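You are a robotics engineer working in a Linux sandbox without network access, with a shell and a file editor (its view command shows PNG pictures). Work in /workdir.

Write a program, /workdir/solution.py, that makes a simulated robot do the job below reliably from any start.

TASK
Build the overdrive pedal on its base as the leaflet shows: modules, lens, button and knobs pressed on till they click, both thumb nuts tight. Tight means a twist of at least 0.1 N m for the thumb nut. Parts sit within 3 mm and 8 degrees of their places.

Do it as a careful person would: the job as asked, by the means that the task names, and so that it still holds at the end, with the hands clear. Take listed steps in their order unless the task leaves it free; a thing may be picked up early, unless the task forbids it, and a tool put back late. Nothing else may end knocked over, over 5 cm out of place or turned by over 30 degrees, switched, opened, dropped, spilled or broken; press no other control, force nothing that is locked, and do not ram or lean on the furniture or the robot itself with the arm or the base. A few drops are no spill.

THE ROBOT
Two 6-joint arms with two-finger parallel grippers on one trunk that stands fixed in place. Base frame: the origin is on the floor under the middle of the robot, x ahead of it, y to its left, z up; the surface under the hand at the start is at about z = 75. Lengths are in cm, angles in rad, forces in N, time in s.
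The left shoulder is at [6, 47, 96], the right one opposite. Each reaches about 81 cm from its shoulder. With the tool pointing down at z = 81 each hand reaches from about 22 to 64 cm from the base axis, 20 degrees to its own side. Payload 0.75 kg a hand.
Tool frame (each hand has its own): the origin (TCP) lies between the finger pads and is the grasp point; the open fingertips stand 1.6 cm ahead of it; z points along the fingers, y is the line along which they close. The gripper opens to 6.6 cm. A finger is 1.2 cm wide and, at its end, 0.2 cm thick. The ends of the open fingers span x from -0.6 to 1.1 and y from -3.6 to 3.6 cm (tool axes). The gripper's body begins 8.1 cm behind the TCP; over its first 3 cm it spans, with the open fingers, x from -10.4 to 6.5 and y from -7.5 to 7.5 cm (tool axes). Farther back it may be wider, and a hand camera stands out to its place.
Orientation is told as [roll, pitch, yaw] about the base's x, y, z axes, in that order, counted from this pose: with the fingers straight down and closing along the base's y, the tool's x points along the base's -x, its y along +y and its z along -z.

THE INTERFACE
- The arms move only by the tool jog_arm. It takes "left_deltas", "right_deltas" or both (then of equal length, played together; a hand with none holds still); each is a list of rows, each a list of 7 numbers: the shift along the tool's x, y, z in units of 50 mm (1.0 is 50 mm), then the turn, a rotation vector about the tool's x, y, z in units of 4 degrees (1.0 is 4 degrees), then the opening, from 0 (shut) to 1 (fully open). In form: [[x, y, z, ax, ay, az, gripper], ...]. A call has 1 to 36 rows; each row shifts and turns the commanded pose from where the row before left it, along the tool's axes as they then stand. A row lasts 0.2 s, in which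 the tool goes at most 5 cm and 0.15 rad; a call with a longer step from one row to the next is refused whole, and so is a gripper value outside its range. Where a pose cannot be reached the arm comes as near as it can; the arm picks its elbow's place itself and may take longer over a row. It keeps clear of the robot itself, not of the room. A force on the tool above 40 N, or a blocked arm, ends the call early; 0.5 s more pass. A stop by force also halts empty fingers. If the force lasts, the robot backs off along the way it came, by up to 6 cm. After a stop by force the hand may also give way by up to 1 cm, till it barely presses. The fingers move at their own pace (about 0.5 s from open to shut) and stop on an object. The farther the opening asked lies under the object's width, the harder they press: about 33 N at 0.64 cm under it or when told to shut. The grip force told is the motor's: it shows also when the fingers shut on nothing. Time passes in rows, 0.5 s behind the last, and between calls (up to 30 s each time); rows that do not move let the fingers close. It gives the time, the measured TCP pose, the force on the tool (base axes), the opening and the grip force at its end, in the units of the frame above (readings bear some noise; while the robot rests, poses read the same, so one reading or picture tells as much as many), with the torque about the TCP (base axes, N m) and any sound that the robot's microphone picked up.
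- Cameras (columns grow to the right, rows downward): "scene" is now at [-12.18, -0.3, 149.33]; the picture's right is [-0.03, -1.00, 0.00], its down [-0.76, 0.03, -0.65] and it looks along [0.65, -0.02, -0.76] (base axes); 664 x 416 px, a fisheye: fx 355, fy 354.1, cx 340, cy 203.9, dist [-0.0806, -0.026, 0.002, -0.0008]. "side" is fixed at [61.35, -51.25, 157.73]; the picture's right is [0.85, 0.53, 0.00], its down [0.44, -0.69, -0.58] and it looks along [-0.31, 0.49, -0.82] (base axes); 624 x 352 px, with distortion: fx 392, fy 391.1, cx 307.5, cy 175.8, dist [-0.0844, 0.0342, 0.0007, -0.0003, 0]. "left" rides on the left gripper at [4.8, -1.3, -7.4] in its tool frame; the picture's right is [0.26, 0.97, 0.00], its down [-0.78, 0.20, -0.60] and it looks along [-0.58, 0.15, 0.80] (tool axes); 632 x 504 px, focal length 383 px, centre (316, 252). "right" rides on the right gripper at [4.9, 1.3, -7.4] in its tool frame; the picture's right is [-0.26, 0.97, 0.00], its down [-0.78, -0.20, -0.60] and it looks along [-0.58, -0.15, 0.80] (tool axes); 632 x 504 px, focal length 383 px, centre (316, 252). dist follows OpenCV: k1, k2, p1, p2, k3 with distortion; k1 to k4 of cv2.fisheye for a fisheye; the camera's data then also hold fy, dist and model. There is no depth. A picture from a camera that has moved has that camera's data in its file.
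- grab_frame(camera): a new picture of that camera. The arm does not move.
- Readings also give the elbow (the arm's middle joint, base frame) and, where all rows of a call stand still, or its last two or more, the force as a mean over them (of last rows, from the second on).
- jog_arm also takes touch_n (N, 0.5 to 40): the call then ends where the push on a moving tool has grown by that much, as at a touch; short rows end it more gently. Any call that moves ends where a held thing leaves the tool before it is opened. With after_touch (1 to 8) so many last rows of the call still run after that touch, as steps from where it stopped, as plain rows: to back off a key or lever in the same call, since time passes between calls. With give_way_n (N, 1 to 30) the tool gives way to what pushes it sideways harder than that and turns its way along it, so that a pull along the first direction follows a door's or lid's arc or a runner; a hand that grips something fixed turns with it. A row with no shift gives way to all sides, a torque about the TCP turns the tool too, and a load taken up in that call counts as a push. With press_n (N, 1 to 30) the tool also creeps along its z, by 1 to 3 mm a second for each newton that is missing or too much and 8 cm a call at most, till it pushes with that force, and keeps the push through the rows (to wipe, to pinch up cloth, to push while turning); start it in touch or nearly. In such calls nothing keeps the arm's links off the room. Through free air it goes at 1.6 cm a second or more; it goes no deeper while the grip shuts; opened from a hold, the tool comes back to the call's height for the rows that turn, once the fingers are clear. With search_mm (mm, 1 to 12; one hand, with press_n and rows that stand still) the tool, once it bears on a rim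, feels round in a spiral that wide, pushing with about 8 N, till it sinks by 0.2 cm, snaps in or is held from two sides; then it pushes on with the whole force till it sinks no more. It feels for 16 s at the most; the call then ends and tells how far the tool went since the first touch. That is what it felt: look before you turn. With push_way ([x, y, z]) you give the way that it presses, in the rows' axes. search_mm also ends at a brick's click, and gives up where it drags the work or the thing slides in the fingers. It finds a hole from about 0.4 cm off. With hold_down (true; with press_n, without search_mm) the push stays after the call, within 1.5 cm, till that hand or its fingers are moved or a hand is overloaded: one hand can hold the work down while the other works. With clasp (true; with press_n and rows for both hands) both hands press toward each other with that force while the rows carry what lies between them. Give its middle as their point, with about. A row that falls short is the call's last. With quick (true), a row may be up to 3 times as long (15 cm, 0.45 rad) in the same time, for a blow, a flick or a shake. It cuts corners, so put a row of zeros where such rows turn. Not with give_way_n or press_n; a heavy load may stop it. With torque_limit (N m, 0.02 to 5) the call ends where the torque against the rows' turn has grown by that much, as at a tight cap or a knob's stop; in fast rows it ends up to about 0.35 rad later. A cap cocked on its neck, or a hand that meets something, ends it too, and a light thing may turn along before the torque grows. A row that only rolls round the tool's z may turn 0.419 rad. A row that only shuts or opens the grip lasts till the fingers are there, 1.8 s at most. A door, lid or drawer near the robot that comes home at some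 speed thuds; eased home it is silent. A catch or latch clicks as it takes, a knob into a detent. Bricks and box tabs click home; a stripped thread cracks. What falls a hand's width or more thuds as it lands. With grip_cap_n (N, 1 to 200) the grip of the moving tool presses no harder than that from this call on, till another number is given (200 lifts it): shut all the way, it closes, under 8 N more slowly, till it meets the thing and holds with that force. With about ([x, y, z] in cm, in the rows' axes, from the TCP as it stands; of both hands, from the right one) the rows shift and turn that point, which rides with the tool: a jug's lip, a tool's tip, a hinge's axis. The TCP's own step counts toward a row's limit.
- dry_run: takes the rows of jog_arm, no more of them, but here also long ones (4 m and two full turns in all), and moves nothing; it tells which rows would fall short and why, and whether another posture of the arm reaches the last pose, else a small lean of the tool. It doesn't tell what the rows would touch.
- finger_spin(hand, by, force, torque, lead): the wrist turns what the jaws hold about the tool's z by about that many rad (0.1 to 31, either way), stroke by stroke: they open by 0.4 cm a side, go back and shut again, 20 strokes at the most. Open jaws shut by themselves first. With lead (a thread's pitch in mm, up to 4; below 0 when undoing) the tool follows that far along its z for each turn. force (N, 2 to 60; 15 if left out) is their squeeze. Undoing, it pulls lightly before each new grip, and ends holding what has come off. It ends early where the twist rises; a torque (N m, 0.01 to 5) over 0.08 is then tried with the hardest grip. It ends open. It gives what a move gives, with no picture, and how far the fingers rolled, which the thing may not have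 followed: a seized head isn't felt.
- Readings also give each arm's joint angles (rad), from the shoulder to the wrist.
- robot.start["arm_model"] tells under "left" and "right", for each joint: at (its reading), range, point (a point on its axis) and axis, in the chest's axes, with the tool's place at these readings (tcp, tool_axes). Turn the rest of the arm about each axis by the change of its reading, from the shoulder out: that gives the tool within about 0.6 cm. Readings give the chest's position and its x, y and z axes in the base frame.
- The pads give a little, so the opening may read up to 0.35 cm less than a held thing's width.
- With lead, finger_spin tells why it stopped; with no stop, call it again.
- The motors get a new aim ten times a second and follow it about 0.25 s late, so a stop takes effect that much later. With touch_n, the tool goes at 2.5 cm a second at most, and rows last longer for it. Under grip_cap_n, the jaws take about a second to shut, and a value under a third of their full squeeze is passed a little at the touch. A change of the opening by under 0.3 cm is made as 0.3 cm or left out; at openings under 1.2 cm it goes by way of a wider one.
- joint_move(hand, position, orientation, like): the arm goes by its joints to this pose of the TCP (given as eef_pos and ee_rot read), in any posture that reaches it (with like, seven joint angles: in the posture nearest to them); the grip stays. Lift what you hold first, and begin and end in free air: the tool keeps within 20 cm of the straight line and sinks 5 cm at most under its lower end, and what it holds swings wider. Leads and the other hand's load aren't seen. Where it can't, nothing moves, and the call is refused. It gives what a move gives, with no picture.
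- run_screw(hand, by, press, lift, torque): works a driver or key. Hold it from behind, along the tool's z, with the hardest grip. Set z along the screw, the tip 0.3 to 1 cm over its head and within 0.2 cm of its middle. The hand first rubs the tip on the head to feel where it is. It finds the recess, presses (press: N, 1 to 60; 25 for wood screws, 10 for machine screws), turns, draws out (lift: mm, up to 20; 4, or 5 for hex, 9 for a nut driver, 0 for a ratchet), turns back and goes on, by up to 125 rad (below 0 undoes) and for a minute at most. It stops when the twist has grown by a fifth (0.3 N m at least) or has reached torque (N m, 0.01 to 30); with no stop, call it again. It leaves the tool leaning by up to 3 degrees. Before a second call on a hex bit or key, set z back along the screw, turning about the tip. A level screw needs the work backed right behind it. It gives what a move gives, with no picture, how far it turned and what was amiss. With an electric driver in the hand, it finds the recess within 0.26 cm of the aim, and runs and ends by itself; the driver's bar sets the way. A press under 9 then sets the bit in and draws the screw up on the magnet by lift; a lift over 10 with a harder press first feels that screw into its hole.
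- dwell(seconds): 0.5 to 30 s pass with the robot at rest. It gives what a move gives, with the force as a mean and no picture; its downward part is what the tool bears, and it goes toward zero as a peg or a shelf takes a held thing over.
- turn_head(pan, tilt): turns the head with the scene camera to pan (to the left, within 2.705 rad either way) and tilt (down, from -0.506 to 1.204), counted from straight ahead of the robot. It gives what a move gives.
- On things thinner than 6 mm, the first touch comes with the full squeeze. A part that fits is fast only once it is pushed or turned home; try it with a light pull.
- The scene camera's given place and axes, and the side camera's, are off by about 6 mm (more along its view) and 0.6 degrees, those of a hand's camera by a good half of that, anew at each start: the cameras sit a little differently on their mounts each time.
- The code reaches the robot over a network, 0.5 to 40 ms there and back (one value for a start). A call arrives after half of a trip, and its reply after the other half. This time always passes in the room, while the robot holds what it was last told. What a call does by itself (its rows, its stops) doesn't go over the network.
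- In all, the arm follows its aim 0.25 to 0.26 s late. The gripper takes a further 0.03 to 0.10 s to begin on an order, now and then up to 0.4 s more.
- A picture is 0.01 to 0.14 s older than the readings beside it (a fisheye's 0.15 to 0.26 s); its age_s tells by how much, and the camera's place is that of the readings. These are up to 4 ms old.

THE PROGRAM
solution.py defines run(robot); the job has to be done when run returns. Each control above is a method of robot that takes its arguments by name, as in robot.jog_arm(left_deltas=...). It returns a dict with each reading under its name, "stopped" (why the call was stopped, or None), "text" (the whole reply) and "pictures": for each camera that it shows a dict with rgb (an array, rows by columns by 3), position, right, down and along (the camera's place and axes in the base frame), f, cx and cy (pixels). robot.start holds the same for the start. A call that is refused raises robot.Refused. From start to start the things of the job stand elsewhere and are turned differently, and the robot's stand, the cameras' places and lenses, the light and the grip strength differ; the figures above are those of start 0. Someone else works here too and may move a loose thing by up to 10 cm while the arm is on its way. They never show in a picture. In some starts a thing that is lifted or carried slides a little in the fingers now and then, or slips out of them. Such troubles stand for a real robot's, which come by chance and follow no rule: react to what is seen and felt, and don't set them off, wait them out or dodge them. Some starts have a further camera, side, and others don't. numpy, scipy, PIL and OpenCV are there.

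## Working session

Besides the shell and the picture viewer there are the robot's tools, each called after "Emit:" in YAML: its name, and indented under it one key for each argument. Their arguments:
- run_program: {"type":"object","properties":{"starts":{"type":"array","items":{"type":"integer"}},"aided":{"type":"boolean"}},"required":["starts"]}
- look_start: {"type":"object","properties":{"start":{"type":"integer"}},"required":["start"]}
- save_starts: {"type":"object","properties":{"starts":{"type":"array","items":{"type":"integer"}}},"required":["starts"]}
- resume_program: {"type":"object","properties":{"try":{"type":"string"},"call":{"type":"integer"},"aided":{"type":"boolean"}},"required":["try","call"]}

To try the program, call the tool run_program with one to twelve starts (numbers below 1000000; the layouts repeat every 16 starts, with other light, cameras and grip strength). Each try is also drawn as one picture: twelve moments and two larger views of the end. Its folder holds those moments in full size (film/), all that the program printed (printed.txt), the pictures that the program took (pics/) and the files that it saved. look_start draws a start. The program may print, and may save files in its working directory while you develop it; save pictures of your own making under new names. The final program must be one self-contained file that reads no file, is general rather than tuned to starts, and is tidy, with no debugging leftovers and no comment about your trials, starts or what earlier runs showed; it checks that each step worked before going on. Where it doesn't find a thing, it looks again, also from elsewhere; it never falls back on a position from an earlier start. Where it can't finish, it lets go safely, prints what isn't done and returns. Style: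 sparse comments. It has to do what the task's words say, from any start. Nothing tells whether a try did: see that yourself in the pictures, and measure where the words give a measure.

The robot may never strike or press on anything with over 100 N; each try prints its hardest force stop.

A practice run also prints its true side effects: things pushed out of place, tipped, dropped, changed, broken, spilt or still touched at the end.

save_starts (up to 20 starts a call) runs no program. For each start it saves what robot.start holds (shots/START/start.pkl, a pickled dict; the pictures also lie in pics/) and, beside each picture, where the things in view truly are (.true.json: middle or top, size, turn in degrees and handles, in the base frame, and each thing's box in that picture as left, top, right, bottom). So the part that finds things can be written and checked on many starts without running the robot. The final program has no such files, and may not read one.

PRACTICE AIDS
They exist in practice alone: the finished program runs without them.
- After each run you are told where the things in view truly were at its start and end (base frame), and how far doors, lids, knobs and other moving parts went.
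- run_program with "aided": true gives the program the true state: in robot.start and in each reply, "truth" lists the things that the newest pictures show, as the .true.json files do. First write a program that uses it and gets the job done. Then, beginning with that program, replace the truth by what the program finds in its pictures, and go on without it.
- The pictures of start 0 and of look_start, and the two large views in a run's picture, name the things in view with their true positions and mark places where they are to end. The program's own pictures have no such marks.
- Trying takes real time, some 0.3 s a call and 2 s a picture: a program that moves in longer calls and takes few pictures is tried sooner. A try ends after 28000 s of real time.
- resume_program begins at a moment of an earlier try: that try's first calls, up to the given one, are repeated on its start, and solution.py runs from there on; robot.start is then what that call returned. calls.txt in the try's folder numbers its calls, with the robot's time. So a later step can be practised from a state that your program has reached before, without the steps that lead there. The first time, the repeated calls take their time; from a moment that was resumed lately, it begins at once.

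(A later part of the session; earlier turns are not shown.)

```bash
cd /workdir; cat dev/src/e_bench.py
```

```text
# ---------------------------------------------------------------- the bench: what stands where, and moving among it

class Thing:
    def __init__(self, kind, pose, shape=None):
        self.kind, self.pose, self.shape = kind, pose, (shape or SHAPES[kind]).pack()
        self.sort, self.step = KINDS.get(kind), None

    @property
    def centre(self):
        return apply(self.pose, self.shape.middle)


def apart(a, A, b, B, limit):
    """The distance between two posed shapes, if under limit."""
    a.pack(), b.pack()
    if norm(apply(A, a.middle) - apply(B, b.middle)) > a.radius + b.radius + max(limit, 0):
        return limit
    T = inv(B) @ A
    return a.distance(apply(inv(T), b.points), b.distance(apply(T, a.points), limit))


class Bench:
    def __init__(self, robot):
        self.robot = robot
        self.arms = [Arm(robot, "left"), Arm(robot, "right")]
        self.base, self.calibration, self.things = None, None, []
        self.mat = None
        self.wall = np.inf

    def other(self, arm):
        return self.arms[arm is self.arms[0]]

    def level(self, height):
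        return (self.base.pose[2, 3] if self.base else 77) + height

    def room(self, arm, T, width, load=(), skip=(), limit=1.5):
        """The least gap between the hand at T, with its load, and what is on the bench."""
        pieces = arm.pieces(T, width) + [(shape, T @ hold) for shape, hold in load]
        other = self.other(arm)
        things = [(t.shape, t.pose) for t in self.things if t.pose is not None and t not in skip and t not in (arm.held, other.held)
                  and norm(t.centre - T[:3, 3]) < t.shape.radius + 26]
        for shape, pose in pieces:
            corners = apply(pose, np.vstack(shape.corners))
            limit = min(limit, corners[:, 2].min() - self.level(TABLE if self.mat else MAT), self.wall - corners[:, 0].max())
            for obstacle, place in things:
                limit = apart(shape, pose, obstacle, place, limit)
            if limit < -0.2:
                return limit
        return limit

    def between(self, arm, T, width, load=()):
        """What is left of the gap that an arm at T should keep from the other arm."""
        other = self.other(arm)
        there = other.tool()
        if norm(there[:3, 3] - T[:3, 3]) > 50:
            return 2
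        theirs, bones, mine = other.pieces(there, other.width), other.bones(other.q), arm.bones(arm.rough_joints(T))
        if other.held:
            theirs.append((other.held.shape, there @ other.hold))
        gaps = [norm(mine[:, None] - bones, axis=2).min() - 12, theirs[0][0].distance(apply(inv(there), mine), 10) - 8]
        for shape, pose in arm.pieces(T, width) + [(shape, T @ hold) for shape, hold in load]:
            gaps += [shape.distance(apply(inv(pose), bones), 10) - 8] + [apart(shape, pose, b, B, 5) - 3 for b, B in theirs]
        return min(gaps)

    def raised(self, arm, T, height):
        """The pose lifted to a height, and drawn in toward the shoulder as far as the reach asks."""
        T = shift(0, 0, max(0, height - T[2, 3])) @ T
        inward = unit((arm.shoulder - T[:3, 3]) * (1, 1, 0))
        for _ in range(20):
            if arm.stretch(T) > 59.2:
                T = shift(*inward * 0.5) @ T
        return T

    def route(self, arm, T, width):
        """Joint angles that lead to T with room all the way, or None."""
        load = [(arm.held.shape, arm.hold)] if arm.held else []
        here, goal = arm.tool(), arm.joints(T)
        ends = [(P[:3, 3], self.room(arm, P, width, load) - 0.1) for P in (here, T)]
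        least = min(self.between(arm, here, width, load) - 0.3, 0)
        if self.between(arm, T, width, load) < 0:
            return None

        def free(path):
            for a, b in zip([arm.q] + path, path):
                n = int(norm((b - a) * (55, 50, 35, 20, 20, 12)) / 1.5) + 1
                for t in np.random.default_rng(0).permutation(n):
                    P = arm.tool(a + (b - a) * (t + 0.5) / n)
                    need = min(1.0, *(room + 0.12 * norm(P[:3, 3] - p) for p, room in ends))
                    if self.room(arm, P, width, load, limit=1.0) < need or self.between(arm, P, width, load) < least:
                        return False
            return True

        if free([goal]):
            return [goal]
        low = max(min(here[2, 3], T[2, 3]), self.level(3))
        for back, rise in itertools.product((0, 7, 14), (1.5, 4, 7, 10, 14, 19)):
            first, last = (self.raised(arm, P, low + rise) for P in (here, T))
            way = [first] + [shift(-back, arm.side * back / 2, 0) @ P for P in (first, last) if back] + [last]
            path = [arm.joints(P) for P in way] + [goal]
            if free(path):
                return path
        return None

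    def travel(self, arm, T, opening=None):
        opening = arm.opening if opening is None else opening
        width = arm.width if arm.held else max(opening, arm.width)
        path = self.route(arm, T, width)
        if path is None and self.park(self.other(arm)):
            path = self.route(arm, T, width)
        if path is None:
            raise Trouble(f"no free way for the {arm.name} arm")
        arm.opening = opening
        if norm(arm.tool()[:3, 3] - T[:3, 3]) > 6:
            arm.trim, arm.anchored = np.eye(4), False
            path[-1] = arm.joints(T)
        if arm.follow(path, 2.5 if arm.held else 3.5):
            raise Trouble(f"the {arm.name} arm was stopped on its way")

    def park(self, arm):
        """Takes an arm out of the other's way; tells whether it moved."""
        T = shift(31, arm.side * 40, self.level(20)) @ hand_pose(-arm.side * 0.3)
        path = None if norm(arm.tool()[:3, 3] - T[:3, 3]) < 3 else self.route(arm, T, arm.width)
        if path:
            arm.follow(path)
        return bool(path)

    def viewpoint(self, arm, target, distance, orientation, ray=17 * DEG):
        """The tool's pose that puts the target in the clear part of the picture."""
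        eye = arm.mount[:3, 3]
        spot = eye + distance * unit(np.array([-np.tan(ray), -eye[1] / distance, 1]))
        return shift(*target) @ orientation @ shift(*-spot)

    def look(self, arm, picture=None):
        picture = picture or self.robot.grab_frame(camera=arm.name)["pictures"][arm.name]
        tool, other = arm.tool(), self.other(arm)
        back = inv(tool @ arm.mount)
        screens = [(shape, back @ T, 0.1 if self.calibration else 0.5) for shape, T in arm.pieces(tool, arm.width)[1:]]
        screens += [(shape, back @ T, 0.25) for shape, T in other.pieces(other.tool(), other.width)]
        centre = np.array([picture["cx"], picture["cy"]]) - 0.5
        return View(picture["rgb"], picture["f"], centre, tool @ arm.mount, screens, arm.balance)

    # -- calibration

    def find_base(self):
        """Looks over the bench till one of the hands sees the base plate."""
        spots = [(x, y, yaw) for yaw in (0, 0.7) for x, y in ((33, 8), (33, 22), (42, 10), (26, 5))]
        for (x, y, yaw), arm in itertools.product(spots, self.arms):
            self.park(self.other(arm))
            self.travel(arm, shift(x, arm.side * y, self.level(24)) @ hand_pose(-arm.side * yaw), 6.6)
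            view = self.look(arm)
            tint = mat_tint(view.rgb)
            view.balance = view.balance if tint is None else tint
            guesses = []
            for centre, area in view.blobs("blue", 40):
                p = view.on_plane(centre, self.level(-0.7))
                if 0.3 < area / (2 * view.f / norm(p - view.pose[:3, 3])) ** 2 < 2:
                    guesses += [view.scan(BASE, shift(*p) @ turn(Z * a) @ shift(-SWITCH, 0, 0), 8)
                                for a in np.arange(0, 360, 5) * DEG]
            if guesses:
                T = max(guesses, key=lambda guess: guess[0])[1]
                fit = Fit([(view, BASE)], lambda d: [inv(view.pose) @ nudge(T, d)], [1.5] * 3 + [0.06] * 3, (10, 6, 4, 3))
                if fit.support[0] > 0.6 and fit.seen[0] > 100:
                    self.base = Thing("base", T, BASE)
                    self.things.append(self.base)
                    self.wall = T[0, 3] + 13
                    return arm
        raise Trouble("the base plate was not found")

    def fit_mount(self, arm, shots):
        """Finds where the camera sits on the gripper, from the fingers' edges in (view, opening) pairs."""
        bare = [(View(v.rgb, v.f, v.centre, None, [], arm.balance), w) for v, w in shots]
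        terms = [(view, FINGERS[s]) for view, _ in bare for s in (1, -1)]
        sigma = np.array([0.25, 0.25, 0.35, 0.007, 0.007, 0.007])

        def place(x):
            back = inv(arm.mount @ twist(x))
            return [back @ shift(0, s * w / 2, 0) for _, w in bare for s in (1, -1)]

        traces = [Trace(view, shape, T) for (view, shape), T in zip(terms, place(np.zeros(6)))]
        shades = [np.log(trace.view.map("smooth").mean(2) + 10) for trace in traces]

        def contrast(x, d):
            total = 0
            for trace, shade, T in zip(traces, shades, place(x)):
                uv, n = trace.view.pixel(apply(T, trace.points[trace.rim])), trace.normal[trace.rim] * d
                total += np.minimum(np.diff(sample(shade, np.stack([uv - n, uv + n])), axis=0), 0.6).sum()
            return total

        x = np.zeros(6)
        for d in (14, 8, 4, 2):
            best = contrast(x, d)
            for _, step in itertools.product(range(4), np.vstack([np.eye(6)[:3], -np.eye(6)[:3]]) * d * 0.012):
                while (score := contrast(x + step, d)) > best:
                    x, best = x + step, score
        fit = Fit(terms, place, sigma, (5, 3, 3), x)
        if np.mean(fit.support) < 0.5:
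            raise Trouble(f"the {arm.name} fingers were not made out")
        arm.mount = arm.mount @ twist(fit.x)
        return fit

    def in_way(self, view, but):
        """The parts that may hide others in a view."""
        back = inv(view.pose)
        return [(t.shape, back @ t.pose, 0.05) for t in self.things if t not in but and t.sort and t.pose is not None]

    def anchor(self, arm, view, learn=True):
        """Corrects a view's pose, and the arm's, by what is fixed to the pedal; the calibration learns from it."""
        fixed = self.fixed()
        doubt = np.linalg.cholesky(self.calibration.doubt(arm))
        pedal = inv(view.pose) @ self.base.pose
        blur = norm(doubt[:3], axis=1).max() * view.f / norm(pedal[:3, 3])
        start = np.zeros(6)
        if blur > 6 and len(fixed) == 1:
            turns = np.linspace(-2, 2, 9) * norm(doubt[5])
            found = max((view.scan(BASE, self.base.pose @ turn(Z * a), int(min(3 * blur, 110))) for a in turns),
                        key=lambda guess: guess[0])[1]
            start = np.linalg.solve(doubt, untwist(inv(self.base.pose) @ found))
        inner = [inv(self.base.pose) @ t.pose for t in fixed]
        fit = Fit([(view, t.shape) for t in fixed], lambda x: [pedal @ twist(doubt @ x) @ T for T in inner],
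                  np.ones(6), (10, 6, 4, 3) if blur > 4 else (8, 4, 3), start, lambda v: self.in_way(v, fixed))
        self.last = fit
        if sum(fit.seen) < 60 or np.average(fit.support, weights=fit.seen) < 0.5:
            return False
        seen = pedal @ twist(doubt @ fit.x)
        if learn:
            self.calibration.add(arm, seen, inv(doubt).T @ fit.info @ inv(doubt))
            move = self.calibration.pedal() @ inv(self.base.pose)
            for thing in self.things:
                thing.pose = None if thing.pose is None else move @ thing.pose
        view.pose, view.doubt = self.base.pose @ inv(seen), 0.05
        self.trim(arm, view.pose)
        return True

    def trim(self, arm, camera):
        arm.trim, arm.anchored = camera @ inv(arm.tool(errors=arm.errors) @ arm.mount), True
        arm.read(arm.reply)

    def fixed(self):
        """What is fitted to the pedal and serves as a landmark."""
        return [t for t in self.things if t is self.base or t.step and (t.sort.big or t.step.z >= COVER_TOP)]

    def calibrate(self):
        first = self.find_base()
        self.calibration, views = Calibration(self.arms, self.base.pose), []
        for arm in (first, self.other(first)):
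            self.park(self.other(arm))
            shots = []
            for opening in (2.4, 4.2, 6.6):
                self.travel(arm, shift(31 + opening / 2, arm.side * 20, self.level(17)) @ hand_pose(0, -0.2), opening)
                arm.grip(opening)
                shots.append((self.look(arm), arm.width))
            tints_seen = [t for t in (mat_tint(view.rgb) for view, _ in shots) if t is not None]
            arm.balance = np.median(tints_seen, axis=0) if tints_seen else arm.balance
            self.last = self.fit_mount(arm, shots)
            log('mount', arm.name, self.last.x, np.round(self.last.support, 2), arm.balance)
            taken = []
            for yaw, pitch, distance, along in ((0, 10, 31, 0), (45, 20, 24, 0), (90, 5, 22, 2), (130, 0, 26, 0), (60, 40, 17, -3),
                                                (20, 30, 19, 3), (0, 0, 16, 5), (-45, 0, 24, 2), (-90, 0, 20, 3), (75, 15, 15, 5),
                                                (30, -15, 27, 0)):
                target = self.base.pose[:3, 3] + Y * arm.side * along
                view = self.glance(arm, target, distance, hand_pose(-arm.side * yaw * DEG, pitch * DEG))
                taken += [(view, inv(self.base.pose) @ view.pose)] if view and view.anchored else []
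            if len(taken) < 6:
                raise Trouble(f"the {arm.name} camera could not be calibrated")
            views += taken
        for view, pose in views:
            view.pose = self.base.pose @ pose
        return [view for view, _ in views]

    def glance(self, arm, target, distance, orientation, ray=25 * DEG):
        """A view of the target from about this way, or None."""
        outward = unit((target - arm.shoulder) * (1, 1, 0))
        for tilt, more in itertools.product(np.arange(0, 50, 5) * DEG, (0, 3)):
            T = self.viewpoint(arm, target, distance + more, turn(np.cross(outward, Z) * tilt) @ orientation, ray)
            if arm.reaches(T, 57.5) and self.room(arm, T, 6.6, limit=3) >= 2:
                self.travel(arm, T, 6.6)
                view, arm.anchored = self.look(arm), False
                before = view.pose
                view.anchored = self.anchor(arm, view)
                view.maps.clear()
                log('glance', arm.name, view.anchored, round(tilt / DEG), np.round(self.last.support, 2), np.round(self.last.seen), untwist(inv(inv(before) @ self.base.pose) @ inv(view.pose) @ self.base.pose) * np.repeat((10, 1 / DEG), 3))
                return view
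        return None
```

```bash
cd /workdir; cat dev/src/f_find.py dev/src/g_plan.py
```

```text
# ---------------------------------------------------------------- finding the parts

# spots to look at: ahead of the pedal, out to the arm's side, and the camera's heading
TOURS = [[(-12, 3, 30), (-8, 14, 0), (-8, 25, 10), (-8, 37, 0), (5, 38, 0), (5, 30, 40), (5, 22, 0), (6, 12, 50), (3, 25, 90)],
         [(-17, 2, 60), (-17, 14, 30), (-17, 26, 0), (-14, 40, -30), (0, 44, -40), (11, 36, -50), (12, 26, 70), (12, 14, -30),
          (10, 3, 30), (0, 4, 70), (-3, 14, -60)]]


class Chart:
    """Top views of the bench: how much the pictures agree that a colour lies at some height over each spot."""
    CELL = 0.2

    def __init__(self, bench, views, height, names, hiding=()):
        self.frame = bench.base.pose @ turn(Z * np.pi / 2)
        self.grid = np.stack(np.meshgrid(np.arange(-24, 18, self.CELL), np.arange(-52, 52, self.CELL), [0], indexing="ij"), -1)[:, :, 0]
        self.points = apply(self.frame, self.grid)
        self.points[..., 2] = bench.surface(self.points) + height
        self.weight, sums = 0, dict.fromkeys(names, 0)
        for view in views:
            small, back = view.cut((0, 0), view.size, 2), inv(view.pose)
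            P = np.float32(apply(back, self.points))
            uv = small.pixel(P)
            weight = sample(small.map("clear"), uv) * ((uv > 1) & (uv < small.size - 2)).all(-1) * (P[..., 2] > 4)
            for thing in hiding:
                some = weight > 0
                weight[some] *= ~thing.shape.hides(apply(inv(thing.pose), view.pose[:3, 3]), apply(inv(thing.pose), self.points[some]))
            weight *= (20 / np.maximum(norm(P, axis=-1), 20)) ** 3
            self.weight = self.weight + weight
            sums = {name: total + weight * sample(small.map(name), uv) for name, total in sums.items()}
        self.votes = {name: total / (self.weight + 0.1) for name, total in sums.items()}

    def peaks(self, name, length, width, least, most):
        """Spots and headings at which a patch of this size stands out."""
        n = int((length / 2 + 1.2) / self.CELL)
        u, v = np.mgrid[-n:n + 1, -n:n + 1] * self.CELL
        yaws, scores = np.arange(0, np.pi, 0.8 / length if length > 3 else 4), []
        for yaw in yaws:
            out = np.maximum(abs(u * np.cos(yaw) + v * np.sin(yaw)) - length / 2, abs(v * np.cos(yaw) - u * np.sin(yaw)) - width / 2)
            body, ring = out < -0.15, (out > 0.5) & (out < 1.1)
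            scores.append(cv2.filter2D(self.votes[name], -1, body / body.sum() - 0.7 * ring / ring.sum()))
        score, near = np.max(scores, axis=0), int(width / self.CELL) * 2 + 1
        spots = np.argwhere((score == cv2.dilate(score, np.ones((near, near)))) & (score > least))
        return [(self.points[i, j], heading(self.frame) + yaws[np.argmax([s[i, j] for s in scores])])
                for i, j in sorted(spots, key=lambda spot: -score[tuple(spot)])[:most]]


class Finder(Bench):
    def surface(self, points):
        """The height of what a part at these spots rests on."""
        if self.mat is None:
            return self.level(MAT) + 0 * points[..., 2]
        p = apply(inv(self.mat.pose), points)[..., :2]
        on = ((p > self.mat.shape.low[0, :2]) & (p < self.mat.shape.high[0, :2])).all(-1)
        height, p = np.where(on, MAT, TABLE), abs(apply(inv(self.base.pose), points))
        for thing in self.fixed():
            if thing is self.base or thing.sort.big:
                x, y, z = thing.shape.high[0]
                top = z + thing.pose[2, 3] - self.level(0)
                height = np.where((p[..., 0] < x) & (p[..., 1] < y), np.maximum(height, top), height)
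        return self.level(height)

    def on_pedal(self, pose):
        return (abs(inv(self.base.pose) @ pose)[:2, 3] < (12, 4)).all()

    def find_mat(self, views):
        """Measures the mat, and sets out the zone behind it that the hands keep out of."""
        chart = Chart(self, views, 0, ["mat"])
        green = chart.votes["mat"] > 0.6
        xs, ys = chart.grid[green.sum(1) * Chart.CELL > 25, 0, 0], chart.grid[0, green.sum(0) * Chart.CELL > 8, 1]
        if len(xs) < 50 or len(ys) < 100:
            raise Trouble("the mat was not made out")
        near, far, right, left = xs.min() - 0.55, xs.max() + 0.55, ys.min() - 0.55, ys.max() + 0.55
        self.mat = Thing("mat", chart.frame, Shape("wood", 50).box((near, far), (right, left), (TABLE, MAT)))
        low, tall = ([(far + x, y, z) for x, z in side for y in (-70, 70)] for side in (
            [(0.2, TABLE), (0.2, 1.8), (25, 9.5), (25, TABLE)], [(5, TABLE), (15, 42), (30, 42), (30, TABLE)]))
        self.things += [self.mat, Thing("low clutter", chart.frame, Shape("white", 500).block(low)),
                        Thing("tall clutter", chart.frame, Shape("white", 500).block(tall))]
        self.wall = np.inf
        log('mat', near, far, right, left)

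    def best_views(self, views, centre, radius, most, thing=None):
        """Cuts from those views that show a spot best."""
        probes, ranks = centre + radius * 0.7 * np.array([0 * X, X, Y, -X, -Y, Z * 0.3]), []
        for view in views:
            P = apply(inv(view.pose), probes)
            share = view.shows(P).mean()
            share = share and view.shows(P, self.in_way(view, [thing]) if radius < 5 else ()).mean()
            ranks.append(share ** 3 / max(norm(P[0]), 15) * (share > 0.4))
        return [views[i].around(centre, radius + 1.2) for i in np.argsort(ranks)[::-1][:most] if ranks[i] > 0]

    def refit(self, shape, pose, views, sigma, reach=(5, 3), thing=None):
        """Fits one shape to several views, each of which may be a little off; gives the pose and how well it fits."""
        def place(x):
            return [inv(view.pose) @ shift(*x[6 + 3 * i:9 + 3 * i]) @ nudge(pose, x[:6]) for i, view in enumerate(views)]

        fit = Fit([(view, shape) for view in views], place, np.r_[sigma, np.repeat([view.doubt for view in views], 3)], reach,
                  hiding=lambda view: self.in_way(view, [thing]))
        match = [view.scan(shape, view.pose @ T, 1)[0] for view, T in zip(views, fit.poses)]
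        strain = (fit.x[6:] ** 2 / np.repeat([view.doubt for view in views], 3) ** 2).mean()
        score = np.average(np.add(fit.support, match), weights=np.add(fit.seen, 1e-6)) / 2 - 0.02 * min(strain, 5)
        return nudge(pose, fit.x[:6]), score

    def judge(self, kind, spot, views, yaw=None, reach=0.6, thing=None):
        """The best way in which a part of this kind could lie near a spot: its score and pose."""
        shape, results = kind.shape, []
        floors = set(self.surface(spot + 0.7 * np.array([X, Y, -X, -Y])))
        floors = {self.level(MAT), self.level(MAT + 1)} if kind.name == "board" else floors
        for (rest, period), floor in itertools.product(kind.rests, floors):
            if yaw is None or rest[2, 2] < 0.5:
                yaws = np.arange(0, period - 0.01, min(0.5 / shape.radius, 0.3))
            else:
                yaws = yaw + np.add.outer([0, np.pi], np.array([-0.4, 0, 0.4]) / shape.radius).ravel()
            guesses = [slide(views[:4], shape, shift(*spot[:2], floor) @ turn(Z * a) @ rest, reach) for a in yaws]
            results += sorted(guesses, key=lambda guess: -guess[0])[:1 + (period > 4)]
        results.sort(key=lambda guess: -guess[0])
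        best = -1, None
        for rough, pose in results[:4]:
            if rough > max(results[0][0] - 0.15, 0.3):
                pose, score = self.refit(shape, pose, views, [0.3, 0.3, 0.04, 0.01, 0.01, 0.15], thing=thing)
                score -= 0.04 * (pose[2, 2] < 0.5 and not kind.flips)
                log('   ', kind.name, pose[:3, 3], pose[2, :3].round(), rough, score) if VERBOSE else 0
                best = max(best, (score, pose), key=lambda guess: guess[0])
        return best

    def taken(self, point, but=None):
        return any(t is not but and t.kind not in ("mat", "low clutter") and t.pose is not None
                   and t.shape.distance(apply(inv(t.pose), point[None]), 1) < 0.25 for t in self.things)

    def find(self, wanted, views):
        """Gives a pose to as many of these things as the views show."""
        for big in (True, False):
            kinds = [kind for kind in KINDS.values() if kind.big == big and any(t.kind == kind.name for t in wanted)]
            if not kinds:
                continue
            hiding = [t for t in self.things if t.kind == "cover" and t.pose is not None]
            chart = Chart(self, views, 0.7 + big, {kind.paint for kind in kinds} | {"knots"}, hiding)
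            found = []
            for kind in kinds:
                length, width = sorted(kind.size[:2], reverse=True)
                seeds = chart.peaks(kind.paint, length, width, 0.15, kind.count + 6 - 5 * big)
                if not big:
                    seeds += [s for s in chart.peaks("knots", 1.4, 1.4, 0.15, 60) if self.surface(s[0]) < self.level(MAT - 0.1)
                              and "spacer" in kind.name and all(norm(s[0] - p) > 0.5 for p, _ in seeds)]
                for spot, yaw in seeds:
                    cuts = [] if self.taken(spot) else self.best_views(views, spot, kind.shape.radius, 5)
                    if len(cuts) > 1:
                        found.append((*self.judge(kind, spot, cuts, yaw if length > 3 else None, 1.2), kind))
            for score, pose, kind in sorted(found, key=lambda f: -f[0]):
                thing = next((t for t in wanted if t.kind == kind.name and t.pose is None), None)
                free = pose is not None and not self.taken(apply(pose, kind.shape.middle))
                if free and score > 0.3: log('found' if thing and score > 0.62 else '  rival', kind.name, score, pose[:3, 3], pose[2, :3].round(1))
                if thing and score > 0.62 and free:
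                    thing.pose = pose

    def tour(self, arm, spots):
        views = [self.glance(arm, apply(self.base.pose, np.array([-y * arm.side, x, 0])), 26, hand_pose(-arm.side * yaw * DEG, -15 * DEG))
                 for x, y, yaw in spots]
        return [view for view in views if view]

    def seek(self, thing):
        """Looks for a part round where it last was, then all over the bench."""
        views, tours = [], [(arm, spots) for spots in TOURS for arm in self.arms]
        if thing.pose is not None:
            arm = min(self.arms, key=lambda arm: norm(arm.shoulder - thing.centre))
            y, x = apply(inv(self.base.pose), thing.centre)[:2] * (-arm.side, 1)
            tours.insert(0, (arm, [(x - 5, y, 0), (x + 2, y + 5, 0), (x + 2, y - 5, 40), (x, y, 80), (x - 3, y, -40)]))
        thing.pose, thing.step, thing.sort = None, None, KINDS[thing.kind]
        for arm, spots in tours:
            views += self.tour(arm, spots)
            self.find([thing], views)
            if thing.pose is not None:
                return
        raise Trouble(f"a {thing.kind} was not found")

    def survey(self, views):
        for arm in sorted(self.arms, key=lambda arm: abs(arm.tool()[1, 3])):
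            views += self.tour(arm, TOURS[0])
        self.find_mat(views)
        parts = [Thing(kind.name, None) for kind in KINDS.values() for _ in range(kind.count)]
        self.things += parts
        self.find(parts, views)
        board = next(t for t in parts if t.kind == "board")
        if board.pose is not None:
            self.things.append(Thing("rails", board.pose, RAILS))
        chart = Chart(self, views, 0.3, ["wood"])
        for spot, _ in chart.peaks("wood", 0.6, 0.6, 0.3, 30):
            if not self.taken(spot) and (self.surface(spot + 1.2 * np.array([X, Y, -X, -Y])) > self.level(MAT - 0.1)).all():
                self.things.append(Thing("peg", shift(*spot), PEG))
                log('peg', spot)
        for thing in parts:
            if thing.pose is None:
                self.seek(thing)


# ---------------------------------------------------------------- choosing grips

PITCHES = np.arange(-180, 180, 7.5) * DEG


class Stop:
    """A pose at which a part is taken or left, and the hand poses that can hold it there."""

    def __init__(self, bench, thing, pose, rise, seated=False):
        self.bench, self.thing, self.pose, self.rise, self.seated = bench, thing, pose, rise, seated
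        kind = self.kind = thing.sort
        self.floor = apply(pose, np.vstack(kind.shape.corners))[:, 2].min() + (kind.rim if kind.big or bench.on_pedal(pose) else 0.22)
        self.ways, self.known = {}, {}
        variants = pose @ np.array(kind.same)
        for g, (frame, width, extra) in enumerate(kind.grips):
            for p, pitch in enumerate(PITCHES):
                T = variants @ self.hand(g, p, 0.3)
                fit = (abs(T[:, 2, 1]) < 0.2) & (T[:, 2, 2] < -0.54)
                for arm in bench.arms if fit.any() else ():
                    wrist = T[:, :3, 3] - arm.reach * T[:, :3, 2] - arm.shoulder
                    stretch = np.maximum(norm(wrist, axis=1), norm(wrist + Z * rise, axis=1))
                    facing = -(unit(T[:, :2, 0]) * unit(wrist[:, :2])).sum(1)
                    cost = ((np.arccos(np.clip(-T[:, 2, 2], -1, 1)) / ((20 if seated else 45) * DEG)) ** 2 + extra * (0.5 + seated)
                            + 0.3 * (1 - facing) ** 2 + 0.3 * np.maximum(stretch - 57, 0) ** 2)
                    good = np.flatnonzero(fit & (stretch < 58.9))
                    if len(good):
                        self.ways[arm, g, p] = [(cost[i], variants[i]) for i in good[np.argsort(cost[good])]]

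    def hand(self, g, p, past):
        """The tool's pose in the part's frame, with the fingertips this far past the grip's middle."""
        return self.kind.grips[g][0] @ turn(Y * (np.pi - PITCHES[p])) @ shift(-PAD, 0, past - TIP)

    def past(self, key):
        T = self.ways[key][0][1] @ self.hand(*key[1:], 0)
        lowest = apply(T, np.array([[PAD - 0.5, 0, TIP], [PAD + 0.5, 0, TIP]]))[:, 2].min()
        return min(0.65, (lowest - self.floor) / -T[2, 2])

    def best(self, key):
        """The cost, the part's pose and the fingers' opening for the best hand pose with this grip."""
            arm, width, best = key[0], self.kind.grips[key[1]][1], (np.inf, None, None)
            hand = self.hand(*key[1:], self.past(key))
            skip = [self.thing] + [t for t in self.bench.things if t.kind == "low clutter"
                                   and (self.kind.big or self.bench.taken_by(t, self.pose))]
            for cost, pose in self.ways[key]:
                T = pose @ hand
                if cost >= best[0] or not (arm.reaches(T, 59.2, 0.15) and arm.reaches(shift(0, 0, self.rise) @ T, 59.2, 0.15)):
                    continue
                for spare, tight in [(0.3, 0)] if self.seated else [(0.6, 0), (0.3, 0.5)]:
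                    opening, room = min(width + 2 * spare, 6.6), 1.0
                    for height in (0, 0.55, self.rise / 2 + 0.3, self.rise):
                        if room >= 0.1:
                            free = self.bench.room(arm, shift(0, 0, height) @ T, opening, skip=skip, limit=room)
                            room = room if height == 0 and free >= 0.1 else free
                    if room >= 0.1 and cost + tight + 4 * max(0.7 - room, 0) ** 2 < best[0]:
                        best = cost + tight + 4 * max(0.7 - room, 0) ** 2, pose, opening
                    if room > 0.4:
                        break
            if self.kind.big and apart(PALMS[arm.side], hand, self.kind.shape, np.eye(4), 1) < 0.5:
                best = np.inf, None, None
            self.known[key] = best


class Move:
    """The best way to take a part at one stop and leave it at another, without letting go."""

    def __init__(self, start, end, limit=20.0):
        self.cost, self.seated, self.rise = np.inf, end.seated, start.rise
        keys = sorted(start.ways.keys() & end.ways.keys(), key=lambda k: (start.ways[k][0][0] + end.ways[k][0][0], k[0].side, k[1:]))
        for key in keys:
            past = min(start.past(key), end.past(key))
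            shallow = 2 * max(0.3 - past, 0)
            if past < -0.2 or start.ways[key][0][0] + end.ways[key][0][0] + shallow >= min(self.cost, limit):
                continue
            if start.best(key)[0] + end.ways[key][0][0] + shallow < min(self.cost, limit):
                cost = start.best(key)[0] + end.best(key)[0] + shallow
                if cost < min(self.cost, limit):
                    self.cost, self.arm, self.width = cost, key[0], start.kind.grips[key[1]][1]
                    self.hold = inv(start.hand(*key[1:], past))
                    (_, self.source, self.opening), (_, self.target, self.release) = start.best(key), end.best(key)


class Planner(Finder):
    def taken_by(self, obstacle, pose):
        return obstacle.shape.distance(apply(inv(obstacle.pose), pose[None, :3, 3]), 1) < 0

    def clearings(self, thing, near):
        """Spots on the mat with free room round them, those next to a point first."""
        kind, spots = thing.sort, []
        low, high = self.mat.shape.low[0] + kind.shape.radius + 0.8, self.mat.shape.high[0] - kind.shape.radius - 0.8
        others = [t for t in self.things if t is not thing and t is not self.mat and t.pose is not None]
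        for x, y in itertools.product(np.arange(low[0], high[0] - 4, 1.0), np.arange(low[1], high[1], 1.5)):
            p = apply(self.mat.pose, np.array([x, y, MAT]))
            if norm(p - near) < 25:
                free = min(t.shape.distance(apply(inv(t.pose), p + [(0, 0, 0.2), (0, 0, 1.2)]), 7) for t in others) - kind.shape.radius
                if free > 1:
                    spots.append((norm(p - near) + 3 * max(3 - free, 0), p))
        chosen = []
        for _, p in sorted(spots, key=lambda spot: spot[0]):
            if all(norm(p - other) > 4 for other in chosen):
                chosen.append(p)
        return chosen

    def stages(self, thing, rests):
        """Poses in which a part may be set down to be taken anew."""
        kind, x = thing.sort, self.base.pose[0, 3]
        for y, count in ((0, 3), (-19, 2), (19, 2)):
            for spot, (rest, period) in itertools.product(self.clearings(thing, np.array([x - 7, y, self.level(MAT)]))[:count], rests):
                for yaw in np.arange(0, period - 0.01, np.pi / 6):
                    yield Stop(self, thing, shift(*spot) @ turn(Z * yaw) @ rest, 1.5)

    def plan(self, thing, goal, rise):
        """The next move toward a part's place: straight there, or to where it can be taken better."""
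        kind = thing.sort
        start = Stop(self, thing, thing.pose, max(rise, 2) if norm(thing.pose[:2, 3] - goal[:2, 3]) < 1 else 2.5)
        end = Stop(self, thing, goal, rise, True)
        best = Move(start, end)
        total = best.cost
        for rests in (kind.rests[:1], kind.rests[1:]) if not kind.big else ():
            for stage in self.stages(thing, rests) if total > 5 else ():
                second = Move(stage, end, total - 3)
                first = Move(start, stage, total - 3 - second.cost) if second.cost < np.inf else second
                if first.cost + second.cost + 3 < total:
                    best, total = first, first.cost + second.cost + 3
            if total < np.inf:
                return best
        if total == np.inf and not kind.big:
            others = [rest for rest in kind.rests if min(norm((rest[0] @ S)[2, :3] - thing.pose[2, :3]) for S in kind.same) > 0.7]
            for rests in [[rest] for rest in kind.rests if rest is kind.rests[0] or any(rest is other for other in others)] + [kind.rests]:
                for stage in self.stages(thing, rests):
                    move = Move(start, stage, min(best.cost, 20))
                    best = move if move.cost < best.cost else best
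                if best.cost < np.inf:
                    break
        if best.cost == np.inf:
            raise Trouble(f"no grip reaches the {thing.kind}")
        return best
```

```bash
cd /workdir; cat dev/src/h_work.py dev/src/i_build.py
```

```text
# ---------------------------------------------------------------- taking parts and setting them down

class Step:
    """A part's place: x along the pedal, the height of its underside, and the top of what it fits on."""

    def __init__(self, kind, x, z, top, carrier="base", over=None, halt=0.0):
        self.kind, self.x, self.z, self.carrier, self.halt = kind, x, z, carrier, halt
        self.entry, self.rise = top - z, (over or top) - z + 1.2
        self.clicks = carrier != "base"


STEPS = [*(Step("long spacer", x, 0, POST_TOP) for x in POSTS),
         Step("battery", 0, 0, 0.54),
         Step("board", 0, BOARD_Z, POST_TOP),
         *(Step(paint + " module", x, BOARD_Z + 0.16, BOARD_Z + 0.46, "board", halt=0.1) for paint, x in SOCKETS.items()),
         *(Step("short spacer", x, BOARD_Z + 0.16, POST_TOP) for x in POSTS),
         Step("cover", 0, 0, 1.6, over=BOARD_Z + 3.78),
         *(Step("nut", x, COVER_TOP, POST_TOP, halt=0.5) for x in POSTS),
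         Step("button", SWITCH, BOARD_Z + 3.0, BOARD_Z + 3.78, "board", halt=0.1),
         Step("lens", LAMP, COVER_TOP, 4.57, "cover", halt=0.1),
         *(Step("knob", x, COVER_TOP + 0.1, BOARD_Z + 3.37, "board", halt=0.1) for x in POTS)]


class Worker(Planner):
    def place_of(self, step):
        return self.base.pose @ shift(step.x, 0, step.z - KINDS[step.kind].foot)

    def sight(self, arm, thing):
        """Measures a lying part anew, from close by."""
        kind, view = thing.sort, self.look(arm)
        self.anchor(arm, view, False)
        cut = view.around(thing.centre, kind.shape.radius + 1)
        cut.doubt = 0.06
        _, pose = slide([cut], kind.shape, thing.pose, 0.5)
        upright = kind.round and abs(pose[2, 2]) > 0.9
        pose, score = self.refit(kind.shape, pose, [cut], [0.3, 0.3, 0.03, 0.005, 0.005, 1e-4 if upright else 0.1], thing=thing)
        log('  sight', thing.kind, score, gap(thing.pose, pose) * np.repeat((10, 1 / DEG), 3), view.doubt)
        if score < 0.5:
            raise Lost(thing)
        thing.pose = pose

    def regauge(self, arm, views):
        """Searches widely for a part that has slid in the fingers."""
        thing, tool = arm.held, arm.tool()
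        pad, guesses = apply(tool, np.array([PAD, 0, TIP - 0.4])), []
        cuts = [view.around(thing.centre, thing.shape.radius + 2) for view in views]
        for angle in np.arange(-5, 6) * min(0.1, 0.4 / thing.shape.radius):
            pose = shift(*pad) @ turn(tool[:3, 1] * angle) @ shift(*-pad) @ thing.pose
            score, pose = slide(cuts, thing.shape, pose, 0.9, tool[:3, [0, 2]].T, 0.1)
            guesses.append((score - 0.1 * abs(angle), pose))
        score, pose = max(guesses, key=lambda guess: guess[0])
        log('  REGAUGE', thing.kind, score, gap(arm.hold, inv(tool) @ pose) * np.repeat((10, 1 / DEG), 3), where(thing))
        if score > 0.35:
            thing.pose, arm.hold = pose, inv(tool) @ pose

    def gauge(self, arm, view, slack=1.0):
        """Measures how the part sits in the fingers."""
        thing, back = arm.held, inv(arm.mount)
        cut = view.around(thing.centre, thing.shape.radius + 2)
        for again in (False, True):
            sigma = np.array([0.12, 0.03, 0.08, 0.008, 0.02, 0.008]) * (2 if again else slack)
            fit = Fit([(cut, thing.shape)], lambda x: [back @ nudge(arm.hold, x)], sigma, (8, 4, 3))
            log('  gauge', thing.kind, fit.support[0], fit.seen[0], fit.x * np.repeat((10, 1 / DEG), 3), 'width', arm.width)
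            if fit.support[0] > (0.45 if again else 0.55):
                arm.hold = nudge(arm.hold, fit.x)
                thing.pose = arm.tool() @ arm.hold
                return
            if fit.seen[0] > 12 and not again:
                self.regauge(arm, [view])

    def take(self, thing, move):
        arm, hand = move.arm, inv(move.hold)
        thing.pose = move.source
        self.park(self.other(arm))
        self.travel(arm, shift(0, 0, max(move.rise, 3)) @ thing.pose @ hand, move.opening)
        for height in (1.4, 0):
            self.sight(arm, thing)
            arm.line(shift(0, 0, height) @ thing.pose @ hand, 1.0)
        arm.settle(thing.pose @ hand)
        log('  at grip', gap(arm.tool(), thing.pose @ hand) * np.repeat((10, 1 / DEG), 3))
        arm.grip(0)
        log('  gripped', arm.width, move.width, arm.reply[arm.name + '_grasp_force'], gap(arm.tool(), thing.pose @ hand) * np.repeat((10, 1 / DEG), 3))
        if not -0.35 < arm.width - move.width < 0.2:
            self.let_go(arm, move.opening, move.rise)
            raise Trouble(f"the {thing.kind} was not caught")
        arm.held, arm.hold, arm.clasp = thing, inv(arm.tool()) @ thing.pose, arm.width
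        arm.hold[1, 3] = move.hold[1, 3]
        move.source = thing.pose
        arm.line(shift(0, 0, move.rise - 0.5) @ arm.tool(), 0.7)
        self.gauge(arm, self.look(arm))

    def let_go(self, arm, opening, rise):
        arm.held = None
        arm.grip(opening)
        arm.line(shift(0, 0, rise) @ arm.tool(), 1.0)

    def set_down(self, arm, pose, opening):
        self.travel(arm, shift(0, 0, 1.5) @ pose @ inv(arm.hold))
        view = self.look(arm)
        self.anchor(arm, view, False)
        self.gauge(arm, view, 0.5)
        T = shift(0, 0, -0.05) @ pose @ inv(arm.hold)
        arm.line(T, 0.4)
        arm.settle(T, 0.08, 2)
        log('  set down', gap(arm.tool(), T) * np.repeat((10, 1 / DEG), 3))
        arm.held.pose = shift(*arm.held.pose[:2, 3] - pose[:2, 3], 0) @ pose
        self.let_go(arm, opening, 3)

    def fetch(self, step):
        """Takes a part of the step's kind in such a way that it can be brought to its place."""
        goal = self.place_of(step)
        thing = min((t for t in self.things if t.kind == step.kind and not t.step), key=lambda t: norm(t.centre - goal[:3, 3]))
        for _ in range(7):
            move = self.move = self.plan(thing, self.place_of(step), step.rise)
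            log('move', thing.kind, move.arm.name, 'final' if move.seated else 'stage', move.cost, describe(move), where(thing))
            self.take(thing, move)
            if move.seated:
                return move
            self.set_down(move.arm, move.target, move.release)
        raise Trouble(f"the {thing.kind} could not be taken the right way")


# ---------------------------------------------------------------- putting parts in their places

# where to try next, in cm from the measured place, when a part does not go in
TRIALS = [np.zeros(3)] * 3 + [r * np.array([np.cos(a), np.sin(a), 0])
                              for r, n, first in ((0.08, 4, 0), (0.15, 6, 0.5)) for a in first + np.arange(n) * 2 * np.pi / n]
PITCHES_NUT = np.array([0, 15, 20, 25, 30, 35, 40]) * DEG


class Builder(Worker):
    def watch(self, arm, target):
        """Brings the free hand's camera to where it sees the held part and its place from the side."""
        watcher, thing, ranks = self.other(arm), arm.held, []
        pose = shift(0, 0, self.step.entry) @ target
        centre, hand = apply(pose, thing.shape.middle) - Z, pose @ inv(arm.hold)
        ray = unit(centre - (hand @ arm.mount)[:3, 3])
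        pedal = np.vstack([apply(t.pose, t.shape.points[::7]) for t in self.fixed()])
        for yaw, pitch, distance in itertools.product(np.arange(-40, 141, 15) * DEG, (20 * DEG, 35 * DEG), (17, 21, 26)):
            T = self.viewpoint(watcher, centre, distance, hand_pose(-watcher.side * yaw, pitch), 25 * DEG)
            if watcher.reaches(T, 57.5):
                eye = T @ watcher.mount
                screens = [(shape, inv(eye) @ P, 0.2) for shape, P in watcher.pieces(T, 6.6)[1:] + arm.pieces(hand, arm.width)]
                view = View(np.zeros((504, 632, 3)), 383, np.array([316, 252]), eye, screens, None)
                part = view.shows(apply(inv(eye) @ pose, thing.shape.points[::5]), self.in_way(view, [thing])).mean()
                across = norm(np.cross(ray, unit(centre - eye[:3, 3])))
                ranks.append((part * view.shows(apply(inv(eye), pedal)).mean() * across / distance, T))
        for rank, T in sorted(ranks, key=lambda rank: -rank[0]):
            here, gaps = arm.q, []
            for arm.q in (arm.joints(target @ inv(arm.hold)), here):
                gaps.append(self.between(watcher, T, 6.6))
            if min(gaps) >= 0.5 and self.room(watcher, T, 6.6) >= 1.5 and (path := self.route(watcher, T, 6.6)):
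                watcher.opening, watcher.trim, watcher.anchored = 6.6, np.eye(4), False
                if not watcher.follow(path):
                    log('  watcher at', T[:3, 3], np.arctan2(-T[1, 0], -T[0, 0]) / DEG, -np.arcsin(T[2, 0]) / DEG, rank * 100)
                    return watcher
        return None

    def locate(self, arm, loose=1.0):
        """Measures where the held part is on what is to carry it, from both hands' pictures."""
        thing, fixed = arm.held, self.fixed()
        arms = [arm, self.watcher] if self.watcher else [arm]
        views = [self.look(a) for a in arms]
        bodies = [(NEST, self.base.pose, "nest"), (PLATE, self.base.pose, "base")] + [
            (t.shape, t.pose, t.kind if t.sort.big else t.step.carrier) for t in fixed if t.step]
        free = sorted({owner for _, _, owner in bodies} - {self.step.carrier})
        play, pedal = np.array([0.04, 0.04, 0.02, 0.01, 0.002, 0.003]), inv(self.base.pose)

        def cameras(x):
            return [self.base.pose @ inv(twist(doubt @ y)) @ pedal @ view.pose
                    for view, doubt, y in zip(views, doubts, x[6:].reshape(-1, 6))]

        def place(x):
            eyes = cameras(x)
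            moves = {owner: self.base.pose @ twist(y * play) @ pedal for owner, y in zip(free, x.reshape(-1, 6)[1 + len(arms):])}
            poses = [eyes[0] @ inv(arm.mount) @ nudge(arm.hold, x[:6] * slack)]
            poses += [moves.get(owner, np.eye(4)) @ pose for _, pose, owner in bodies]
            return [back @ pose for back in map(inv, eyes) for pose in poses]

        terms = [(view, shape) for view in views for shape in [thing.shape] + [body[0] for body in bodies]]
        for again in (False, True):
            doubts = [np.linalg.cholesky(self.calibration.doubt(a)) for a in arms]
            slack = np.array([0.05, 0.015, 0.04, 0.003, 0.01, 0.003]) * (4 if again else loose)
            fit = Fit(terms, place, np.ones(6 * (1 + len(arms) + len(free))), (10, 6, 4, 3) if loose > 1 else (8, 4, 3),
                      hiding=lambda view: self.in_way(view, fixed + [thing]), faith=0.4)
            before = thing.pose
            arm.hold = nudge(arm.hold, fit.x[:6] * slack)
            for a, view, eye in zip(arms, views, cameras(fit.x)):
                self.trim(a, eye)
                view.pose = eye
            log('  locate', np.round(fit.support[::len(bodies) + 1], 2), np.round(fit.seen[::len(bodies) + 1]), np.average(fit.support, weights=fit.seen), np.round(np.reshape(fit.seen, (len(arms), -1))[:, 1:].sum(1)),
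                'moved', gap(before, thing.pose)[:3] * 10, 'hold', fit.x[:6] * slack * np.repeat((10, 1 / DEG), 3))
            if again or fit.support[0] > 0.55 or fit.seen[0] < 12:
                return
            self.regauge(arm, views)

    def pecks(self, arm, target, entry):
        """Tries to lower the held part over its pins; yields whenever it has got past their tips."""
        thing, depth = arm.held, 0.35
        spots = np.array([(x, 0, 0) for x in POSTS]) * thing.sort.big
        for trial in TRIALS:
            above = shift(*trial + Z * (entry + 0.35)) @ target
            if (low := (apply(above, spots) - apply(thing.pose, spots))[:, 2].max()) > 0.2:
                arm.line(shift(0, 0, low) @ arm.tool(), 0.3, free=False)
            arm.settle(above @ inv(arm.hold), 0.08, 2)
            self.locate(arm)
            log('   above', gap(above, thing.pose) * np.repeat((10, 1 / DEG), 3), where(thing), arm.lag * 1e3, arm.friction * 1e3)
            arm.follow([arm.joints(shift(0, 0, -drop) @ above @ inv(arm.hold)) for drop in (0.2, 0.35 + depth)], 0.1, free=False)
            self.locate(arm)
            log('   PECK', trial[:2] * 10, gap(shift(0, 0, entry) @ target, thing.pose) * np.repeat((10, 1 / DEG), 3), where(thing), arm.force)
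            if (apply(thing.pose, spots) - apply(target, spots))[:, 2].max() < entry - depth / 2:
                yield

    def tucks(self, arm, target, entry):
        """Tries to set a box into its frame: one corner goes in first and is drawn to the walls, then the box is levelled."""
        thing = arm.held
        size, centre = thing.sort.size[:2], target[:3, 3] + Z * thing.sort.foot
        sides = target[:3, :2] * size / 2

        def pose(signs, outward, height, tilt):
            ways = unit(sides.T) * np.array(signs)[:, None]
            corner = centre + sides @ signs
            tipped = turn(np.cross(Z, (tilt / size) @ ways))
            return shift(*corner + outward * ways.sum(0) + Z * height) @ tipped @ shift(*-corner) @ target @ inv(arm.hold)

        corners = [signs for signs in itertools.product((1, -1), repeat=2) if arm.reaches(pose(signs, 0, entry, 0.3), 59.5)]
        corners.sort(key=lambda signs: arm.stretch(pose(signs, 0, entry, 0.3)))
        for signs in (corners[:1] * 2 + corners) * 2:
            if (low := target[2, 3] + entry + 0.4 - thing.pose[2, 3]) > 0:
                arm.line(shift(0, 0, low) @ arm.tool(), 0.3, free=False)
            arm.line(pose(signs, -0.15, entry + 0.4, 0.3), 0.5)
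            self.locate(arm)
            log('   above', gap(pose(signs, -0.15, entry + 0.4, 0.3), arm.tool()) * np.repeat((10, 1 / DEG), 3), where(thing), signs)
            way = [(-0.15, entry + 0.2, 0.3), (-0.15, entry - 0.2, 0.3), (0.22, entry - 0.2, 0.3),
                   *((0.22, entry - 0.3, tilt) for tilt in (0.25, 0.2, 0.15, 0.1, 0.05, 0)), (0.1, entry - 0.4, 0)]
            arm.follow([arm.joints(pose(signs, *point)) for point in way], 0.15, free=False)
            self.locate(arm)
            log('   TUCK', gap(shift(0, 0, entry) @ target, thing.pose) * np.repeat((10, 1 / DEG), 3), where(thing), arm.force)
            if thing.pose[2, 3] - target[2, 3] < entry - 0.05 and lean(inv(target) @ thing.pose) < 0.12 / size.max() + 0.03:
                yield

    def lower(self, arm, target, height):
        """Lets the held part down along its guides, to a height over its place or till it sticks."""
        stuck = 0
        while (left := arm.held.pose[2, 3] - target[2, 3] - height) > 0.12 and stuck < 2:
            step = min(left, 0.8)
            arm.line(shift(0, 0, height + left - step - 0.1 * stuck) @ target @ inv(arm.hold), 0.25, free=False)
            log('   lower', gap(target, arm.held.pose) * np.repeat((10, 1 / DEG), 3), arm.force)
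            stuck += arm.held.pose[2, 3] - target[2, 3] - height > left - step / 3

    def press(self, arm, most):
        """Pushes down harder and harder, till something clicks."""
        force, gain, before = 0, 1.2, arm.tool()
        for goal in (most / 3, most * 2 / 3, most * 0.87, most):
            if not arm.clicked and before[2, 3] - arm.tool()[2, 3] < 0.7:
                forces = np.linspace(force, goal / gain, 4)
                force = forces[-1]
                stopped = arm.push([*forces[1:], force])
                log('   push', force, gap(before, arm.tool()) * np.repeat((10, 1 / DEG), 3), arm.force, stopped, arm.clicked)
                if stopped:
                    break
                gain = np.clip((gain + arm.force[2] / force) / 2, 0.8, 1.6) if goal > 13 else gain
        arm.relax()

    def thumb(self, arm, thing):
        """Presses on a part's top with the shut fingertips."""
        T = arm.tool()
        tip = np.array([PAD - np.clip(T[2, 0] * 4, -0.4, 0.4), 0, TIP])
        T = shift(*thing.centre + Z * thing.sort.size[2] / 2 - apply(T, tip)) @ T
        arm.grip(0)
        arm.settle(shift(0, 0, 0.4) @ T, 0.1, 3)
        arm.line(shift(0, 0, -0.1) @ T, 0.15, free=False)
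        self.press(arm, 35)
        arm.line(shift(0, 0, 2) @ T, 0.7)

    def stance(self, arm, target):
        """How far the hand can turn each way round a nut, its pose as a function of that turn, and its pitch."""
        out, best = np.arctan2(*(target[:3, 3] - arm.shoulder)[1::-1]), (0, None, 0)
        for pitch in PITCHES_NUT:
            def pose(angle, height=0.0, pitch=pitch):
                return (shift(*target[:3, 3] + Z * (height + 0.45 * np.sin(pitch))) @ hand_pose(out - angle, pitch)
                        @ shift(-PAD * (0.3 if pitch == 0 else 1), 0, 0.3 - TIP))

            span = 0
            while span < 2.5 and all(arm.reaches(pose(a, 0.5), 58.5 if pitch else 59.2) for a in (span + 0.1, -span - 0.1)):
                span += 0.1
            best = max(best, (span, pose, pitch), key=lambda stance: stance[0])
            if span > 1.15:
                break
        if best[0] < 0.3:
            raise Trouble("a nut is out of reach")
        return best

    def screw(self, arm, thing, target):
        """Runs a nut down its post, stroke by stroke, till it is tight."""
        span, pose, pitch = self.stance(arm, target)
        log('   stance', span, pitch / DEG)

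        def swing(first, last, height, pace, **options):
            if pitch:
                return arm.follow([arm.joints(pose(a, height)) for a in np.linspace(first, last, 12)[1:]], 4 * pace, False, **options)
            return arm.roll(last - first, pace, **options)

        def stroke(reach, pace, torque):
            nonlocal angle, turned
            height = max(0.5 - 0.013 * turned, 0)
            swing(angle, -reach, height, 0.4)
            arm.settle(pose(-reach, height), 0.15, 3)
            start = arm.tool()
            arm.grip(0)
            caught = -0.3 < arm.width - 1.67 < 0.15
            if caught and not pitch and turned < 12:
                arm.push([4, 7])
            stopped = caught and swing(-reach, reach, height - 0.2, pace, torque_limit=torque)
            angle = reach if caught and not stopped else wrap(-gap(start, arm.tool())[5] - reach)
            turned += angle + reach
            log('   stroke', turned, stopped, gap(pose(-reach, height), start)[:3] * 10, gap(pose(angle, height), arm.tool())[:3] * 10, arm.force, arm.torque, (arm.aim - arm.q)[5] * 1e3, arm.width, where(thing))
            arm.grip(2.6)
            if not caught:
                raise Lost(thing)
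            return stopped

        self.park(self.other(arm))
        self.travel(arm, pose(0, 2), 2.6)
        self.anchor(arm, self.look(arm), False)
        arm.line(pose(0, 0.5), 0.5)
        angle = turned = 0
        while turned < 11 * 2 * np.pi:
            if stroke(span, 0.25, 0.09):
                stroke(0.25, 0.04, 0.2)
                if stroke(0.3, 0.04, 0.11):
                    arm.line(shift(0, 0, 2.5) @ arm.tool(), 1.0)
                    return
        raise Trouble("a nut did not get tight")

    def insert(self, arm, target):
        """Brings the held part down onto its seat, and presses it if it is to click."""
        step, thing = self.step, arm.held
        self.locate(arm, 3)
        for height in (step.rise - 0.7, step.entry + 1.0) if step.kind == "cover" else (step.entry + 0.5,):
            log('   near', gap(target, thing.pose) * np.repeat((10, 1 / DEG), 3), where(thing))
            arm.line(shift(0, 0, height) @ target @ inv(arm.hold), 0.3)
            self.locate(arm)
        for _ in (self.pecks if thing.sort.round or thing.sort.big else self.tucks)(arm, target, step.entry):
            self.lower(arm, target, step.halt)
            self.locate(arm)
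            log('   down', gap(target, thing.pose) * np.repeat((10, 1 / DEG), 3), where(thing), arm.force)
            if step.clicks and thing.pose[2, 3] - target[2, 3] < step.halt + 0.3:
                self.press(arm, 28)
                if arm.clicked:
                    return
                self.locate(arm, 3)
                log('   pressed', gap(target, thing.pose) * np.repeat((10, 1 / DEG), 3), where(thing), arm.force)
            if thing.pose[2, 3] - target[2, 3] < min(step.halt + 0.25, step.entry - 0.07):
                return
        raise Trouble(f"the {thing.kind} did not go in")

    def mount(self, step, move):
        arm, target = move.arm, move.target
        thing, self.step, arm.clicked = arm.held, step, False
        self.travel(arm, shift(0, 0, step.rise) @ target @ inv(arm.hold))
        self.watcher = self.watch(arm, target)
        self.insert(arm, target)
        height = thing.pose[2, 3] - target[2, 3]
        self.let_go(arm, move.release, min(step.rise + 0.5, 3))
        thing.pose = target
        if step.clicks and not arm.clicked and (height > 0.07 or not thing.sort.flips):
            self.thumb(arm, thing)
        if step.clicks and not arm.clicked:
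            if "module" in thing.kind:
                thing.sort, thing.pose = thing.sort.oriented, target @ turn(X * np.pi)
            raise Trouble(f"the {thing.kind} did not click")
        if thing.kind == "nut":
            self.screw(arm, thing, target)
        thing.step = step
        self.look(arm)
        log('   DONE', thing.kind, where(thing))

    def recover(self, trouble):
        """Gets the hands free and clear, and finds what has gone missing."""
        for arm in self.arms:
            if arm.held:
                move = self.move
                if self.on_pedal(arm.held.pose) and (low := move.target[2, 3] + self.step.rise - arm.held.pose[2, 3]) > 0:
                    arm.line(shift(0, 0, low) @ arm.tool(), 0.5, free=False)
                self.set_down(arm, *((move.target, move.release) if self.on_pedal(move.source) else (move.source, move.opening)))
            elif self.room(arm, arm.tool(), arm.width) < 1:
                self.let_go(arm, max(arm.opening, arm.width), 3)
        if isinstance(trouble, Lost):
            self.seek(trouble.thing)

    def carry_out(self, step):
        self.step, trouble = step, None
        for _ in range(10):
            try:
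                if trouble:
                    self.recover(trouble)
                for thing in self.things:
                    if thing.pose is None:
                        self.seek(thing)
                return self.mount(step, self.fetch(step))
            except Trouble as new:
                log('TROUBLE', new)
                trouble = new
        raise trouble
```

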